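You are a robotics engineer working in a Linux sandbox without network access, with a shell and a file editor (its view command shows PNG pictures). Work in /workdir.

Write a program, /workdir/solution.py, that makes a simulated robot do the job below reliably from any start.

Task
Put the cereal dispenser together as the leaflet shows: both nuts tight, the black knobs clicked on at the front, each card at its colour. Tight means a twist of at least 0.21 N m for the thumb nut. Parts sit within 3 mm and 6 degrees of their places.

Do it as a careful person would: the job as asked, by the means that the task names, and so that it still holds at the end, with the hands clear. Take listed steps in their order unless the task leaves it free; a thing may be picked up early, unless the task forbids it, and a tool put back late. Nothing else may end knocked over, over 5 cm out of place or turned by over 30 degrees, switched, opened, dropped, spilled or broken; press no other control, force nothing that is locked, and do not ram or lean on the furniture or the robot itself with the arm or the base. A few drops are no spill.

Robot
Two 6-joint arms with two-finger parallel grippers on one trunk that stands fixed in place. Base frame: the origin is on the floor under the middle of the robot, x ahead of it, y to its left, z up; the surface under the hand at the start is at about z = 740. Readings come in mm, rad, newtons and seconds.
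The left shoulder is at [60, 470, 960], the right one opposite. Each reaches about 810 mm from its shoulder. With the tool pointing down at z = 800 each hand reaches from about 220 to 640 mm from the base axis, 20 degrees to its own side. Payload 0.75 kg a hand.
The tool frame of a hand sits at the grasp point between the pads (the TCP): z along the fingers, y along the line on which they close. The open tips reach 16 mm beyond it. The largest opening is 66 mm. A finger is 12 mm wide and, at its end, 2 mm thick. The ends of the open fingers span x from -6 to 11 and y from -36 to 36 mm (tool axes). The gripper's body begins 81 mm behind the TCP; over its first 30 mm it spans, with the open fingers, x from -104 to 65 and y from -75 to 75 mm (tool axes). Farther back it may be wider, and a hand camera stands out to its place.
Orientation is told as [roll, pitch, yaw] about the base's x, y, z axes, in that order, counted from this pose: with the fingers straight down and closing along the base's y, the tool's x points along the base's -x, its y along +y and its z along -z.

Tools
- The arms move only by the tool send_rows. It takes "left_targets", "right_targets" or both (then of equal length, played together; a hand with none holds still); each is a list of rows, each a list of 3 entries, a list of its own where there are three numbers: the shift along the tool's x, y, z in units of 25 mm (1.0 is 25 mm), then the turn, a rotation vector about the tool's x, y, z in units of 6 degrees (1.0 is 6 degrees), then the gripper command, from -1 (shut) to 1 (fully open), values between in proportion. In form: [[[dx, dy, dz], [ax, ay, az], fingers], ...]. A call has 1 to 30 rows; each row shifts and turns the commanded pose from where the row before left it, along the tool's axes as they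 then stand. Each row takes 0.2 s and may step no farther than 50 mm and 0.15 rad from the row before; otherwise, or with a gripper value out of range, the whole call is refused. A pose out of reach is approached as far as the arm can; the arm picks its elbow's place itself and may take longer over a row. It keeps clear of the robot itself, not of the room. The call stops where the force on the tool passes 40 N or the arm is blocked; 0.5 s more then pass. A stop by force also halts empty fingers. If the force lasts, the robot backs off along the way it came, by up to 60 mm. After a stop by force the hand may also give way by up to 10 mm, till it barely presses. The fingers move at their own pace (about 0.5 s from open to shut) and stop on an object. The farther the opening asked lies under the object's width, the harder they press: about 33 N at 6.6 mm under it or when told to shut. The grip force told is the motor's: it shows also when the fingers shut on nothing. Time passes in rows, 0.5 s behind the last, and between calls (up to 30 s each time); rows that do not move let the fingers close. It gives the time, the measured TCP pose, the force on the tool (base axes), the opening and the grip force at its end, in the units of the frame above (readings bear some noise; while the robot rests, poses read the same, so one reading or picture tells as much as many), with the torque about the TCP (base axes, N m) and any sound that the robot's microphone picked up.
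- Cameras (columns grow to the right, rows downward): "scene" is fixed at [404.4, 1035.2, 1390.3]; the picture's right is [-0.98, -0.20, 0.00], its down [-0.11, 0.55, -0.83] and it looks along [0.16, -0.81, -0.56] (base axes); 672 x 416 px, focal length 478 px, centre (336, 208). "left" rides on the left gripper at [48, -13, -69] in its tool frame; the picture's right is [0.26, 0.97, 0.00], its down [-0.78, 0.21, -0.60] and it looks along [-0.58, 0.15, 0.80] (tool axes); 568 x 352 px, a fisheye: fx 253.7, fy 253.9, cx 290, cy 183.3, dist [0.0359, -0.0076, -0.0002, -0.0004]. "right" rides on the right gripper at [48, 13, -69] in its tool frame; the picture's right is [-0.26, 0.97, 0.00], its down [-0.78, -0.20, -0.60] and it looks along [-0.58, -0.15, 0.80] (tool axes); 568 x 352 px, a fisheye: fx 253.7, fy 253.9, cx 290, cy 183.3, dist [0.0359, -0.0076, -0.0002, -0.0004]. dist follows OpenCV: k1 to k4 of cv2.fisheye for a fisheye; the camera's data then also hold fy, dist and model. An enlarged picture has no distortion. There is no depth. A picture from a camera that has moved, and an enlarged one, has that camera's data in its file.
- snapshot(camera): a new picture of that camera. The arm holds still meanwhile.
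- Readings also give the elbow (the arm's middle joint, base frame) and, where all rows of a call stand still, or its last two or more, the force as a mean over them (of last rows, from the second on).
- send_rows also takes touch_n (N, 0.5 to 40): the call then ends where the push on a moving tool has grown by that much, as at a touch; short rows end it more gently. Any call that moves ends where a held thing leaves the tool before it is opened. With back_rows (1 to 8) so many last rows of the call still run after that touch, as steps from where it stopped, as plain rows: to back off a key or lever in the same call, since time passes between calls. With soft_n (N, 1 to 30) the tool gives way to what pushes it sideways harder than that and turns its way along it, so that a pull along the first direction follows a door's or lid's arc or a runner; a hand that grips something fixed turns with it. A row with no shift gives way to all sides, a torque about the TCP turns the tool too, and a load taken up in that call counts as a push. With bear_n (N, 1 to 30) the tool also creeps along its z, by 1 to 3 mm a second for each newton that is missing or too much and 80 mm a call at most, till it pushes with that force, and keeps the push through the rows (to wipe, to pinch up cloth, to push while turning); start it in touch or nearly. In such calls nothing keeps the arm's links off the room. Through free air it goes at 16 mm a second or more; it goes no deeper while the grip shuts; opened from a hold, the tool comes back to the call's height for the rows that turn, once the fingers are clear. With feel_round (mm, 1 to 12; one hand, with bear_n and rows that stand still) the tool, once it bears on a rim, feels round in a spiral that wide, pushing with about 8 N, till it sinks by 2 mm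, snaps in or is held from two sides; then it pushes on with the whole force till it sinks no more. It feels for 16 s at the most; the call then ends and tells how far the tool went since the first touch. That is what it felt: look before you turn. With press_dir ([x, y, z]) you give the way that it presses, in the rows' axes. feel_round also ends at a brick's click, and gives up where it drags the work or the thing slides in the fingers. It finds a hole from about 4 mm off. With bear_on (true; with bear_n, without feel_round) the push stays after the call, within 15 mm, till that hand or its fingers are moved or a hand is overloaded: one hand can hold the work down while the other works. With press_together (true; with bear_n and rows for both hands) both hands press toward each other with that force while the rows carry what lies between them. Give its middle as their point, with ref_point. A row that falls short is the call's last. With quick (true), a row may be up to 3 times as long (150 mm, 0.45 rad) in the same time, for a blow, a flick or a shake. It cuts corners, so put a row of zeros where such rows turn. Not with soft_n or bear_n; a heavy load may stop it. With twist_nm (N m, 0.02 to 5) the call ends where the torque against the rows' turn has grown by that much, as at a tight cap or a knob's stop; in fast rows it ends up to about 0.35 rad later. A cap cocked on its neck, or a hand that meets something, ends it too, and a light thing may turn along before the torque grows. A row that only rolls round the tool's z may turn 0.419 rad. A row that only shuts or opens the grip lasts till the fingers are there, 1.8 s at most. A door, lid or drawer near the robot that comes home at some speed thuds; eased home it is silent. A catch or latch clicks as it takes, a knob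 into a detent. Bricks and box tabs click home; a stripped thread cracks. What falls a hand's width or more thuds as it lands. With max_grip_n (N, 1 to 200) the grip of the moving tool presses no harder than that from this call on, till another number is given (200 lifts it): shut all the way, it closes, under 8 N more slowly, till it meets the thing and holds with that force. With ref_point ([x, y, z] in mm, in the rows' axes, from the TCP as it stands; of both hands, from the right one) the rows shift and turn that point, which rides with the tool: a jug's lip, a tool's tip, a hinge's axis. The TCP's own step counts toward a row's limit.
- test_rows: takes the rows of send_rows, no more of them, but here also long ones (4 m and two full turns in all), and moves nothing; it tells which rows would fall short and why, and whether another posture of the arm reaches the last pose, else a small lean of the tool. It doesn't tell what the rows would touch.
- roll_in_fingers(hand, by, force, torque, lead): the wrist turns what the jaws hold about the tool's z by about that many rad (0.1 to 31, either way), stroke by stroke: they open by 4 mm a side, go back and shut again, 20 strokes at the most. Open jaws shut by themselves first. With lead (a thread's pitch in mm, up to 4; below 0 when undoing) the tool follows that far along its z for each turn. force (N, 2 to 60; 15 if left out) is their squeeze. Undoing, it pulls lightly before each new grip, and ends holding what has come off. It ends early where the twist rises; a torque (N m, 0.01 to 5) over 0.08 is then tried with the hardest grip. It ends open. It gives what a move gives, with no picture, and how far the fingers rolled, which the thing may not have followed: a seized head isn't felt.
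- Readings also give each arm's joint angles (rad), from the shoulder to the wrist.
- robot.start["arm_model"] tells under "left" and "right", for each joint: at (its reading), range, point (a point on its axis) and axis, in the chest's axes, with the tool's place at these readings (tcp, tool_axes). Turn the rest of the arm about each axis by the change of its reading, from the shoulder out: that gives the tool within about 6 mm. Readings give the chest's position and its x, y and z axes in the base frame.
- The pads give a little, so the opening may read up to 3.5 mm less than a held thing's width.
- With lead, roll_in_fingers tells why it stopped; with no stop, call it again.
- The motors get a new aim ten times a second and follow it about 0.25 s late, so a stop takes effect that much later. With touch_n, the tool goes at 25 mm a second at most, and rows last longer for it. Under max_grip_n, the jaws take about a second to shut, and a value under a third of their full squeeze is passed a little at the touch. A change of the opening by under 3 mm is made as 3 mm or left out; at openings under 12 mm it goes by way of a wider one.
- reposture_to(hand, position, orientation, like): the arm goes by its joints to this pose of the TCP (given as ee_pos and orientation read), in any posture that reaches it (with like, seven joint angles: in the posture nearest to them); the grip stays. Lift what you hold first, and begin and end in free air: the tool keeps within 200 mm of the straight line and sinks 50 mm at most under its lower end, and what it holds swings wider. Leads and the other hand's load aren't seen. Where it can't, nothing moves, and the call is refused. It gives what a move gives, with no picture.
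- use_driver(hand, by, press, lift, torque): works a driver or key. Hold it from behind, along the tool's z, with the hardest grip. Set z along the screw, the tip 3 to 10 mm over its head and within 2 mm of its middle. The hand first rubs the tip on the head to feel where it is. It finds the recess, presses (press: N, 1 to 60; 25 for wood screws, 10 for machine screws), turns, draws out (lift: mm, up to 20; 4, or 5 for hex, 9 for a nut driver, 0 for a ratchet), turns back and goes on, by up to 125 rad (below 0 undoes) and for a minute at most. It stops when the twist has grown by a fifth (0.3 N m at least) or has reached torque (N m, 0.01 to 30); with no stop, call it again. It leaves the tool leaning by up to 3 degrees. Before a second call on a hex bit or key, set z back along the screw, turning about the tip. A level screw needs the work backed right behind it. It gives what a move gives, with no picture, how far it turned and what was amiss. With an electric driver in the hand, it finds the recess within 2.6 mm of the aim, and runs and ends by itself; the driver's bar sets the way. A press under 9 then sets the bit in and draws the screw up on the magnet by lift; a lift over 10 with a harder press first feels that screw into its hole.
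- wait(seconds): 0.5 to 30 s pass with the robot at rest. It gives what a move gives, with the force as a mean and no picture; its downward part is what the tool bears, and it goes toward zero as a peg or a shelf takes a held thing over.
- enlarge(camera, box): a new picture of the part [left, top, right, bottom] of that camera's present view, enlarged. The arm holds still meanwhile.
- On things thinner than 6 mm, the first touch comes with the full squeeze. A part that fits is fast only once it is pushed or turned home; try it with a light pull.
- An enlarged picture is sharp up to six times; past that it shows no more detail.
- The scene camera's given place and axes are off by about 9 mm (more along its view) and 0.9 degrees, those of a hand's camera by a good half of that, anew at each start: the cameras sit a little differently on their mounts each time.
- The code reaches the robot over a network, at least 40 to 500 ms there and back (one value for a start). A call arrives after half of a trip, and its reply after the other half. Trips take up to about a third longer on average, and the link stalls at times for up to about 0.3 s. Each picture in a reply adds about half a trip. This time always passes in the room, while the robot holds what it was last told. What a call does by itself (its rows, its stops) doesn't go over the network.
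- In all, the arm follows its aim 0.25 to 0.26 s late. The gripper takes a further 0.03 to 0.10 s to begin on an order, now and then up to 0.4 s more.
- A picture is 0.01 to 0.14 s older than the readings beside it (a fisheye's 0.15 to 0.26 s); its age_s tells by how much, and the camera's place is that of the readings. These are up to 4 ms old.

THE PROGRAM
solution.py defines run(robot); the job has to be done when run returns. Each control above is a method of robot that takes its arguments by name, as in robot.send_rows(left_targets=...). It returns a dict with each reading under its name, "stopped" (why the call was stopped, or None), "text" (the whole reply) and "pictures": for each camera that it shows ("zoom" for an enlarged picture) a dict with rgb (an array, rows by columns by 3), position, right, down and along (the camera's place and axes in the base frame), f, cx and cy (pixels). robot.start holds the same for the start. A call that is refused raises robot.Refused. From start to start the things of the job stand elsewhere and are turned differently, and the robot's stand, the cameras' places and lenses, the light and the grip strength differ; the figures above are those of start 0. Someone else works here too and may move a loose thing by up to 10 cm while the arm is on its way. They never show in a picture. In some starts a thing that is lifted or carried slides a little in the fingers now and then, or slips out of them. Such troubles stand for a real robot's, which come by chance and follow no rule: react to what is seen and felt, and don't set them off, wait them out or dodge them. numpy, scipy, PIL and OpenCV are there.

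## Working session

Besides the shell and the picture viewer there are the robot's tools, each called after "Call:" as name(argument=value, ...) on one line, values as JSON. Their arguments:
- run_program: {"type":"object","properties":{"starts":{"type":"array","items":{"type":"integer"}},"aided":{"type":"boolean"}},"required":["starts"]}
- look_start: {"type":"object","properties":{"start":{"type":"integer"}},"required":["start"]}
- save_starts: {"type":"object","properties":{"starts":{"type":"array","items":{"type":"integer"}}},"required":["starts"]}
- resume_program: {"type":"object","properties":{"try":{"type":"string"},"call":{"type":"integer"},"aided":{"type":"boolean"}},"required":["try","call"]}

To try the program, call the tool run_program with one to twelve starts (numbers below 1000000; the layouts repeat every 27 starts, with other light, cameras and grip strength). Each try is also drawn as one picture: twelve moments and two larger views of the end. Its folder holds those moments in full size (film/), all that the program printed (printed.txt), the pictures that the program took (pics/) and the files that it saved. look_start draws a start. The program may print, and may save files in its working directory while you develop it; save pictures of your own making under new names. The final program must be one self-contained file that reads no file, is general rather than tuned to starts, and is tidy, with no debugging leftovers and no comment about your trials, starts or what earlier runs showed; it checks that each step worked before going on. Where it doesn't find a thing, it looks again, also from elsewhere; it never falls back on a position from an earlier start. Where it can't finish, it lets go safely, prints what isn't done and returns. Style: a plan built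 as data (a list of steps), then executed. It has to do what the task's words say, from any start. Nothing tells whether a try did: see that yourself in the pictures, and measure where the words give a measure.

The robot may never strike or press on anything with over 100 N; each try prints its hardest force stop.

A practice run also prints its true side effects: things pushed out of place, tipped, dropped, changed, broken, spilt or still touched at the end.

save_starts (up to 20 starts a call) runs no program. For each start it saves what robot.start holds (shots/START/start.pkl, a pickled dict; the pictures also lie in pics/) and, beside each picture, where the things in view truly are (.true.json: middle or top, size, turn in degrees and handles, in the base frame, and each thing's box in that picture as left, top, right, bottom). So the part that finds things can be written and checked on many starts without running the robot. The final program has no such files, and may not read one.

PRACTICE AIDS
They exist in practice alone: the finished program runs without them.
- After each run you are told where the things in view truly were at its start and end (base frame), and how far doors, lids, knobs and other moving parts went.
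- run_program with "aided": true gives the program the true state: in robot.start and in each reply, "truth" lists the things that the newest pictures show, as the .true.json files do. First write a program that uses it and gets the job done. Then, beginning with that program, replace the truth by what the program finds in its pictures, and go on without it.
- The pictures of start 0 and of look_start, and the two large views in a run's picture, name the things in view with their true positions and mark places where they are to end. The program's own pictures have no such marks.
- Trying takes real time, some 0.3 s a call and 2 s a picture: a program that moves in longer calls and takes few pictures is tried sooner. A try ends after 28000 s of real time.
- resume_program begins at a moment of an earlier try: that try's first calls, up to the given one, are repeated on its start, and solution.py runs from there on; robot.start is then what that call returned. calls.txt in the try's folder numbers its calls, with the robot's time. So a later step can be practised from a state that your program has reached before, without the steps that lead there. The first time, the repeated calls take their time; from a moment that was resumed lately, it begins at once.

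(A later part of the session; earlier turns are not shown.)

View /workdir/runs/019_start43/film.png

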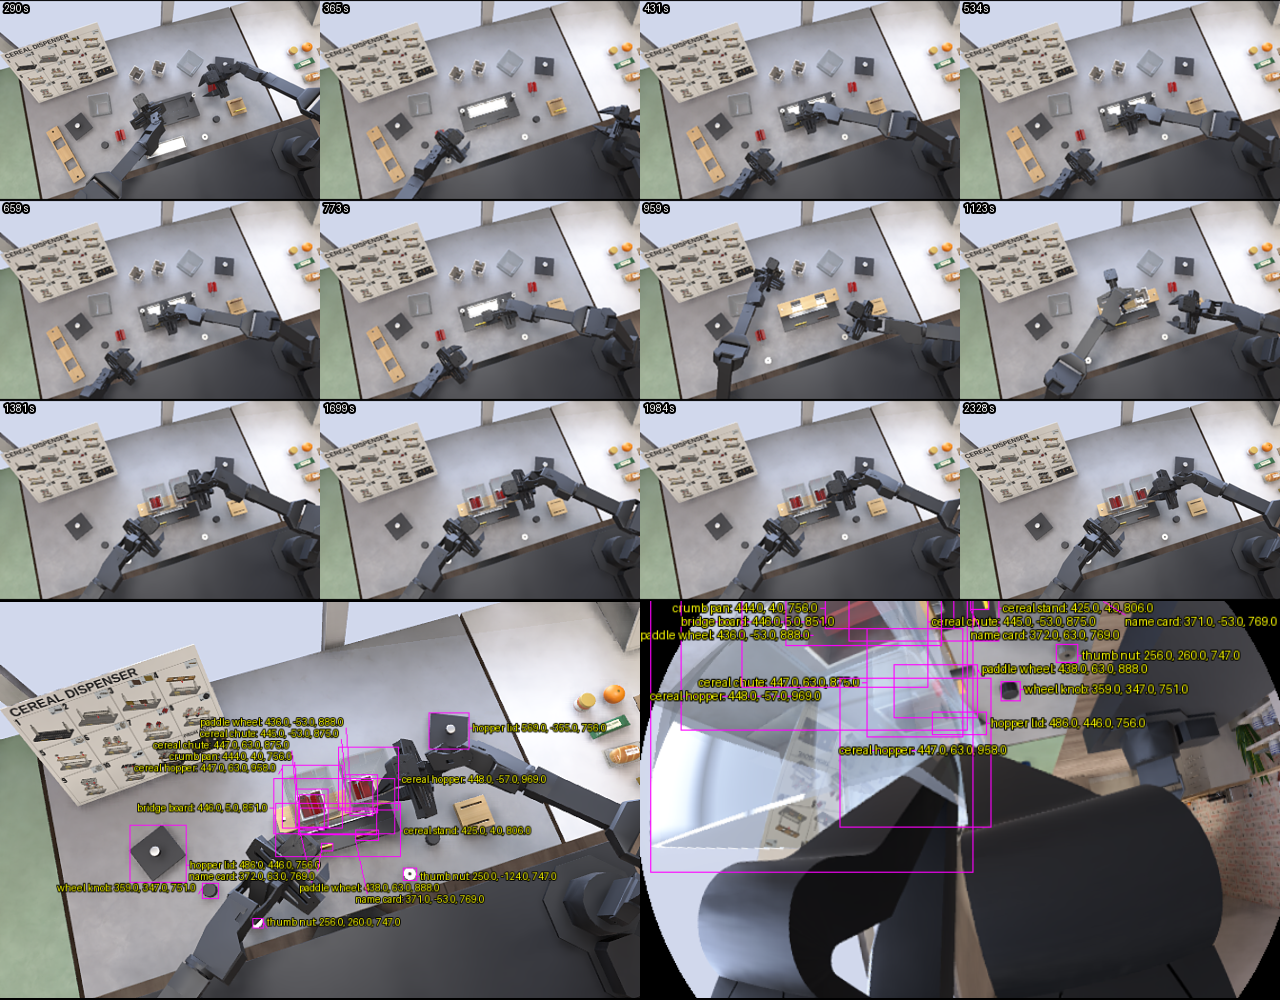

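```bash
cd /workdir; wc -l src/*.py dev/*.py; cat src/a_geometry.py src/b_shapes.py src/c_parts.py
```

```text
   127 src/a_geometry.py
   127 src/b_shapes.py
   214 src/c_parts.py
   258 src/d_vision.py
   272 src/e_arm.py
   176 src/f_world.py
   185 src/g_room.py
   316 src/h_looks.py
   170 src/i_grips.py
   201 src/j_moves.py
   149 src/k_stand.py
   128 src/l_steps.py
    81 dev/base.py
    33 dev/calib.py
    28 dev/calib2.py
    62 dev/fake.py
    17 dev/fing.py
    22 dev/fing2.py
    27 dev/fing3.py
    65 dev/fing4.py
    13 dev/fkfit.py
    76 dev/harness.py
    16 dev/hy.py
     6 dev/hy2.py
    34 dev/lay.py
    30 dev/lib.py
    67 dev/m8.py
    16 dev/m8b.py
    14 dev/m8c.py
    14 dev/m8d.py
    11 dev/meas.py
    59 dev/measure.py
     9 dev/mv1.py
    21 dev/mv2.py
    77 dev/pmodels.py
    11 dev/rect.py
    10 dev/s12.py
    10 dev/show.py
    42 dev/t1.py
    24 dev/t2.py
    75 dev/t3.py
    14 dev/t4.py
    10 dev/t5.py
    21 dev/t6.py
     7 dev/t7.py
     8 dev/v8.py
    14 dev/vf.py
  3367 total
import contextlib
import functools
import itertools
import math
from dataclasses import dataclass

import cv2
import numpy as np
from scipy.spatial import ConvexHull
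from scipy.spatial.transform import Rotation

cv2.setNumThreads(1)

# ------------------------------------------------------------------------------------------------
# Geometry. Lengths are in mm, angles in rad, poses are 4 x 4 matrices.
# ------------------------------------------------------------------------------------------------

TABLE = 740.0
DEG = math.pi / 180
UP = np.array([0.0, 0.0, 1.0])
norm = np.linalg.norm


def rx(a):
    c, s = math.cos(a), math.sin(a)
    return np.array([[1, 0, 0], [0, c, -s], [0, s, c]])


def ry(a):
    c, s = math.cos(a), math.sin(a)
    return np.array([[c, 0, s], [0, 1, 0], [-s, 0, c]])


def rz(a):
    c, s = math.cos(a), math.sin(a)
    return np.array([[c, -s, 0], [s, c, 0], [0, 0, 1]])


def rot(vector):
    return cv2.Rodrigues(np.asarray(vector, float))[0]


def rotvec(R):
    return Rotation.from_matrix(R).as_rotvec()


def pose(p=(0, 0, 0), R=None):
    T = np.eye(4)
    T[:3, 3] = p
    if R is not None:
        T[:3, :3] = R
    return T


def inv(T):
    return pose(-T[:3, :3].T @ T[:3, 3], T[:3, :3].T)


def apply(T, points):
    return np.asarray(points, float) @ T[:3, :3].T + T[:3, 3]


def shifted(T, by):
    return pose(by) @ T


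def on_table(x, y, yaw):
    return pose((x, y, TABLE), rz(yaw))


def yaw_of(T):
    return math.atan2(T[1, 0] - T[0, 1], T[0, 0] + T[1, 1])


def wrap(a, period=2 * math.pi):
    return (a + period / 2) % period - period / 2


def unit(v):
    return np.asarray(v, float) / (norm(v) + 1e-12)


def angle_between(a, b):
    return math.acos(min(1.0, max(-1.0, float(unit(a) @ unit(b)))))


def skew(v):
    return np.array([[0, -v[2], v[1]], [v[2], 0, -v[0]], [-v[1], v[0], 0]])


def motion(twist, pivot):
    """The rigid motion that turns by twist[3:] about the pivot and shifts by twist[:3]."""
    R = rot(twist[3:])
    return pose(pivot - R @ pivot + twist[:3], R)


def twist_of(D, pivot):
    return np.r_[apply(D, pivot) - pivot, rotvec(D[:3, :3])]


def carry(T, pivot):
    """The matrix that takes a small twist in the axes of T to one about the pivot."""
    R = T[:3, :3]
    return np.block([[R, skew(T[:3, 3] - pivot) @ R], [np.zeros((3, 3)), R]])


def spread(T, shift, turn, pivot):
    """Covariance about the pivot for standard deviations (mm, degrees) given in the axes of T."""
    A = carry(T, pivot) * np.r_[np.broadcast_to(shift, 3), np.broadcast_to(turn, 3) * DEG]
    return A @ A.T


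def blend(A, B, share):
    D = inv(A) @ B
    return A @ pose(D[:3, 3] * share, rot(rotvec(D[:3, :3]) * share))


def apart(A, B):
    return norm(A[:3, 3] - B[:3, 3]), norm(rotvec(A[:3, :3].T @ B[:3, :3]))


def gap(a, b):
    """How far two convex polygons are apart, at least; negative if they overlap."""
    sides = np.vstack([a - np.roll(a, 1, 0), b - np.roll(b, 1, 0)])
    normals = sides[:, ::-1] * [1, -1] / norm(sides, axis=1, keepdims=True)
    p, q = a @ normals.T, b @ normals.T
    return float(np.maximum(p.min(0) - q.max(0), q.min(0) - p.max(0)).max())
# ------------------------------------------------------------------------------------------------
# Shapes: the edges that a camera sees, and convex solids for hiding and for clearance.
# ------------------------------------------------------------------------------------------------


def rect(hx, hy, z, x=0.0, y=0.0):
    return np.array([[x + hx, y + hy, z], [x - hx, y + hy, z], [x - hx, y - hy, z], [x + hx, y - hy, z]], float)


def circle(centre, r, axis=UP, n=24):
    u = unit(np.cross(axis, [0.0, 1.0, 0.0] if abs(axis[1]) < 0.9 else [1.0, 0.0, 0.0]))
    v = np.cross(axis, u)
    a = np.arange(n)[:, None] * 2 * math.pi / n
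    return np.asarray(centre, float) + r * (np.cos(a) * u + np.sin(a) * v)


class Shape:
    def __init__(self, clear=False):
        self.clear = clear
        self.edges, self.rods, self.hulls = [], [], []
        self.outline = []       # the level edges that it is searched by
        self.marks = []         # the edges that tell which way round it stands

    def line(self, a, b):
        self.edges.append((a, b))

    def loop(self, points, outline=False):
        sides = list(zip(points, np.roll(points, -1, 0)))
        self.edges += sides
        if outline:
            self.outline += sides

    def ring(self, centre, r, axis=UP, outline=False):
        self.loop(circle(centre, r * 1.006, axis), outline)

    def solid(self, *point_sets):
        self.hulls.append(np.vstack(point_sets))

    def block(self, x0, x1, y0, y1, z0, z1):
        self.solid(list(itertools.product((x0, x1), (y0, y1), (z0, z1))))

    def sides(self, low, high):
        self.edges += list(zip(low, high))

    def rod(self, a, b, r):
        a, b = np.array(a, float), np.array(b, float)
        self.rods.append((a, b, r))
        self.solid(circle(a, r, unit(b - a), 10), circle(b, r, unit(b - a), 10))

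    def frame(self, hx, hy, holes, z0, z1, y=0.0):
        """A plate with a row of holes (x, half length, y, half width) through it."""
        ends = [-hx] + [e for h in holes for e in (h[0] - h[1], h[0] + h[1])] + [hx]
        for x0, x1 in zip(ends[::2], ends[1::2]):
            self.block(x0, x1, y - hy, y + hy, z0, z1)
        self.block(-hx, hx, y - hy, holes[0][2] - holes[0][3], z0, z1)
        self.block(-hx, hx, holes[0][2] + holes[0][3], y + hy, z0, z1)

    def segments(self, eye):
        """All edges as (n, 2, 3), with the outlines of the rods as seen from the eye."""
        found = list(self.edges)
        for a, b, r in self.rods:
            axis = unit(b - a)
            out = eye - a - axis * ((eye - a) @ axis)
            c = min(0.999, r / (norm(out) + 1e-9))
            for s in (-1, 1):
                offset = r * (c * unit(out) + s * math.sqrt(1 - c * c) * np.cross(axis, unit(out)))
                found.append((a + offset, b + offset))
        return np.array(found, float).reshape(-1, 2, 3)

    def planes(self):
        """(solids, faces, 4): a point is inside a solid where all of n . x + d are negative."""
        faces = [np.unique(ConvexHull(h).equations.round(4), axis=0) for h in self.hulls]
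        most = max(len(f) for f in faces)
        return np.array([np.vstack([f] + [f[:1]] * (most - len(f))) for f in faces], np.float32)

    def bounds(self):
        corners = np.vstack(self.hulls or self.edges)
        return corners.min(0), corners.max(0)

    def middle(self):
        return sum(self.bounds) / 2

    def radius(self):
        return norm(self.bounds[1] - self.middle)

    def hides(self, eye, points, margin):
        """Which points lie behind or in a solid that is grown by the margin."""
        planes = self.planes
        rays = points - eye
        length = norm(rays, axis=1)
        along = np.clip(rays @ (self.middle - eye) / length ** 2, 0, 1)
        near = norm(eye + rays * along[:, None] - self.middle, axis=1) < self.radius + abs(margin)
        hidden = np.zeros(len(points), bool)
        if near.any():
            start = (planes[..., :3] @ eye + planes[..., 3] - margin).astype(np.float32)[..., None]
            rate = planes[..., :3] @ rays[near].T.astype(np.float32) + np.float32(1e-9)
            cross = -start / rate
            enter = np.where(rate < 0, cross, 0).max(1)
            leave = np.where(rate > 0, cross, 1).min(1)
            hidden[near] = ((enter < leave) & (enter < 1) & (leave > 0)).any(0)
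        return hidden

    def distance(self, points):
        """A lower bound of each point's distance from the solids, negative inside."""
        planes = self.planes
        return (planes[..., :3] @ points.T.astype(np.float32) + planes[..., 3:]).max(1).min(0)

    @functools.lru_cache(None)
    def skin(self, spacing):
        """Points spread over the faces of the solids."""
        points = []
        for hull in self.hulls:
            for corners in hull[ConvexHull(hull).simplices]:
                n = math.ceil(norm(corners - np.roll(corners, 1, 0), axis=1).max() / spacing)
                points.append([(i, j, n - i - j) for i in range(n + 1) for j in range(n + 1 - i)] @ corners / n)
        points = np.vstack(points)
        return np.vstack(self.hulls + [points[np.unique((points / spacing).round(), axis=0, return_index=True)[1]]])

    def marks_alone(self):
        alone = Shape()
        alone.edges, alone.hulls = self.marks, self.hulls
        return alone
# ------------------------------------------------------------------------------------------------
# The kit. Each part's frame lies under its middle as it rests on the table; -y is its front.
# ------------------------------------------------------------------------------------------------

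STATION, POST, AXIS = 58.0, 125.0, 20.0     # the stand's two stations and posts, and their y
POST_TOP, STUD_TOP = 107.0, 132.5
BRIDGE_TOP = POST_TOP + 12
CHUTE_FOOT = BRIDGE_TOP - 24
SHAFT_Z = CHUTE_FOOT + 55
HOPPER_FOOT = CHUTE_FOOT + 84 - 10
PADDLES = 9.35      # the y of the paddles' middle on their wheel
FORWARD = np.array([0.0, 1.0, 0.0])


def stand_shape():
    s = Shape()
    s.loop(rect(143, 65, 0))
    s.loop(rect(143, 17.5, 18, 0, -47.5))
    s.line((-143, 65, 12), (143, 65, 12))
    s.loop(rect(101, 29, 12, 0, AXIS), True)
    s.loop(rect(101, 29, 7.5, 0, AXIS))
    s.outline += list(zip(rect(143, 65, 12), np.roll(rect(143, 65, 12), -1, 0)))
    s.block(-143, 143, -65, 65, 0, 7.5)
    s.frame(143, 65, [(0, 101, AXIS, 29)], 0, 12)
    s.block(-143, 143, -65, -30, 0, 18)
    for k in (-1, 1):
        s.line((k * 143, -30, 12), (k * 143, 65, 12))
        s.line((k * 143, 65, 0), (k * 143, 65, 12))
        s.line((k * 143, -65, 0), (k * 143, -65, 18))
        s.loop(rect(28.6, 2.5, 18, k * STATION, -50))
        s.loop(np.array([(k * STATION + x, -65.2, z) for x, z in ((-28, 3), (28, 3), (28, 15), (-28, 15))]))
        for r, low, high in ((9, 12, POST_TOP), (4, POST_TOP, STUD_TOP)):
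            s.rod((k * POST, AXIS, low), (k * POST, AXIS, high), r)
            s.ring((k * POST, AXIS, high), r if r > 4 else 3.4)
        s.ring((k * POST, AXIS, 12), 9)
    return s


def pan_shape():
    s = Shape()
    s.loop(rect(99.5, 27.5, 18), True)
    s.loop(rect(100, 28, 1.5))
    s.loop(rect(97.3, 25.3, 2.8))
    s.frame(100, 28, [(0, 98.5, 0, 26.5)], 0.5, 17.6)
    return s


def bridge_shape():
    s = Shape()
    for half, x in (((141, 29.5), 0), ((23, 23), -STATION), ((23, 23), STATION)):
        low, high = rect(*half, 0, x), rect(*half, 12, x)
        s.loop(high, True)
        s.loop(low)
        s.sides(low, high)
    for k in (-1, 1):
        s.ring((k * POST, 0, 12), 4.6)
    s.frame(141, 29.5, [(k * STATION, 23, 0, 23) for k in (-1, 1)], 0, 12)
    return s


def box_shape(hx, hy, height):
    s = Shape()
    low, high = rect(hx, hy, 0), rect(hx, hy, height)
    s.loop(high, True)
    s.loop(low)
    s.sides(low, high)
    s.solid(low, high)
    return s


def full_rack_shape():
    s = box_shape(40, 42, 16)
    for k in (-1, 1):
        low, high = rect(28, 2, 16, 0, k * 24), rect(28, 2, 47, 0, k * 24)
        s.loop(high, True)
        s.loop(low)
        s.sides(low, high)
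        s.solid(low, high)
    return s


def nut_shape():
    s = Shape()
    for r, low, high in ((8.3, 0, 5), (14.2, 5, 15)):
        s.rod((0, 0, low), (0, 0, high), r)
        s.ring((0, 0, low), r)
    s.ring((0, 0, 15), 14.2, outline=True)
    s.ring((0, 0, 15), 4.1, outline=True)
    return s


def chute_shape():
    s = Shape()
    for k in (-1, 1):
        for r in (29, 26):
            top = [((k * r, -r, 84), (k * r, r, 84))] + [((m * 5.5, k * r, 84), (m * r, k * r, 84)) for m in (-1, 1)]
            slot = [((m * 5.5, k * r, 84), (m * 5.5, k * r, 50)) for m in (-1, 1)]
            slot.append(((-5.5, k * r, 50), (5.5, k * r, 50)))
            s.edges += top + slot
            s.outline += top
            s.marks += slot + [((k * r, -4, 84), (k * r, 4, 84))]
        s.block(k * 26, k * 29, -29, 29, 24, 84)
        s.block(-29, 29, k * 26, k * 29, 24, 50)
        for m in (-1, 1):
            s.block(m * 5.5, m * 29, k * 26, k * 29, 24, 84)
            s.line((m * 5.5, k * 26, 84), (m * 5.5, k * 29, 84))
    s.loop(rect(28.8, 28.8, 24))
    s.loop(rect(29, 29, 27.8))
    s.loop(rect(20.2, 20.2, 0))
    s.sides(rect(29, 29, 24), rect(29, 29, 84))
    s.solid(rect(20.2, 20.2, 0), rect(22.5, 22.5, 12), rect(22.5, 22.5, 24))
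    s.block(-29, 29, -29, 29, 24, 28)
    return s


def wheel_shape():
    s = Shape()
    for a, b in ((-40.5, -14.5), (33.2, 40.5)):
        s.rod((0, a, 20), (0, b, 20), 5)
    for y in (-40.5, 40.5):
        s.ring((0, y, 20), 4.6, FORWARD)
    for k in range(6):
        T = pose((0, 0, 20), ry(k * math.pi / 3))
        faces = [apply(T, [(5, -14.5, t), (22.4, -14.5, t), (22.4, 33.2, t), (5, 33.2, t)]) for t in (-1.3, 1.3)]
        for face in faces:
            s.sides(face[:-1], face[1:])
        s.solid(*faces, apply(T, [(0, -14.5, 0), (0, 33.2, 0)]))
    for k in (-1, 1):
        corners = [(k * 5, -14.5, 20), (k * 22.4, -14.5, 20), (k * 22.4, 33.2, 20), (k * 5, 33.2, 20)]
        s.outline += list(zip(corners, corners[1:]))
        s.outline += [((k * 5, -40, 20), (k * 5, -14.5, 20)), ((k * 11.2, -14.5, 39), (k * 11.2, 33.2, 39))]
        s.marks += [((k * 4.8, -40, 21.5), (k * 4.8, -24, 21.5)), ((k * 3.5, -40.5, 23.5), (0, -40.5, 24.8))]
    return s


def knob_shape():
    s = Shape()
    s.rod((0, 0, 0), (0, 0, 20.5), 16.2)
    s.ring((0, 0, 20.5), 16.2, outline=True)
    s.ring((0, 0, 0), 16.2)
    s.ring((0, 0, 22), 14.9)
    return s


def hopper_shape():
    s = Shape(clear=True)
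    for half, z, outline in ((48, 98, True), (45, 98, True), (32.4, 0, True), (26.3, 10, True), (29.3, 10, False)):
        s.loop(rect(half, half, z), outline)
    s.sides(rect(47.2, 47.2, 45), rect(47.2, 47.2, 98))
    s.sides(rect(29.2, 29.2, 11.3), rect(47.2, 47.2, 45))
    s.sides(rect(31.6, 31.6, 0), rect(31.6, 31.6, 11.3))
    s.frame(48, 48, [(0, 45, 0, 45)], 45, 98)
    s.solid(rect(32.4, 32.4, 0), rect(32.4, 32.4, 12), rect(48, 48, 45))
    return s


def lid_shape():
    s = Shape()
    s.loop(rect(50, 50, 10.9), True)
    s.loop(rect(50, 50, 7.7))
    s.loop(rect(43.5, 43.5, 0))
    s.block(-50, 50, -50, 50, 7.7, 10.9)
    s.block(-43.5, 43.5, -43.5, 43.5, 0, 7.7)
    for r, low, high in ((7.9, 10.9, 18.7), (11.8, 18.7, 31.6)):
        s.rod((0, 0, low), (0, 0, high), r)
        s.ring((0, 0, low), r)
    s.ring((0, 0, 31.6), 11.8, outline=True)
    return s


def leaflet_shape():
    s = Shape()
    low, high = np.array([(-210.4, 0, 2), (210.4, 0, 2)]), np.array([(-210.4, 157, 253), (210.4, 157, 253)])
    s.loop(np.vstack([low, high[::-1]]))
    s.outline += [tuple(low), tuple(high)]
    steps = [low + (high - low) * k / 6 for k in range(7)]
    for a, b in zip(steps, steps[1:]):
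        s.solid(a, b, a * [1, 1, 0], b * [1, 1, 0])
    return s


@dataclass(eq=False)
class Kind:
    name: str
    shape: Shape
    period: float       # the turn about its upright after which it looks the same; 0 if it is round
    count: int
    plain: float = 1.0  # how plainly its edges show

    def variants(self, T):
        """The poses that the thing can't be told apart in."""
        turns = round(2 * math.pi / self.period) if self.period else 1
        return [T @ pose(R=rz(k * self.period)) for k in range(turns)]

    def footprint(self, T):
        (x0, y0, _), (x1, y1, _) = self.shape.bounds
        corners = circle((0, 0, 0), x1, n=8) if not self.period else [(x0, y0, 0), (x1, y0, 0), (x1, y1, 0), (x0, y1, 0)]
        return apply(T, corners)[:, :2]


STAND = Kind("stand", stand_shape(), 2 * math.pi, 1)
BRIDGE = Kind("bridge", bridge_shape(), math.pi, 1)
PAN = Kind("pan", pan_shape(), math.pi, 1)
FULL_RACK = Kind("rack", full_rack_shape(), math.pi, 1)
RACK = Kind("rack", box_shape(40, 42, 16), math.pi, 1)
CARD = Kind("card", box_shape(28, 2, 42), 2 * math.pi, 2)
NUT = Kind("nut", nut_shape(), 0, 2)
CHUTE = Kind("chute", chute_shape(), math.pi, 2)
WHEEL = Kind("wheel", wheel_shape(), 2 * math.pi, 2)
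KNOB = Kind("knob", knob_shape(), 0, 2)
HOPPER = Kind("hopper", hopper_shape(), math.pi / 2, 2, 0.65)
LID = Kind("lid", lid_shape(), math.pi / 2, 2)
LEAFLET = Kind("leaflet", leaflet_shape(), 2 * math.pi, 1)
KIT = STAND, BRIDGE, PAN, LID, CHUTE, FULL_RACK, WHEEL, HOPPER, KNOB, NUT
```

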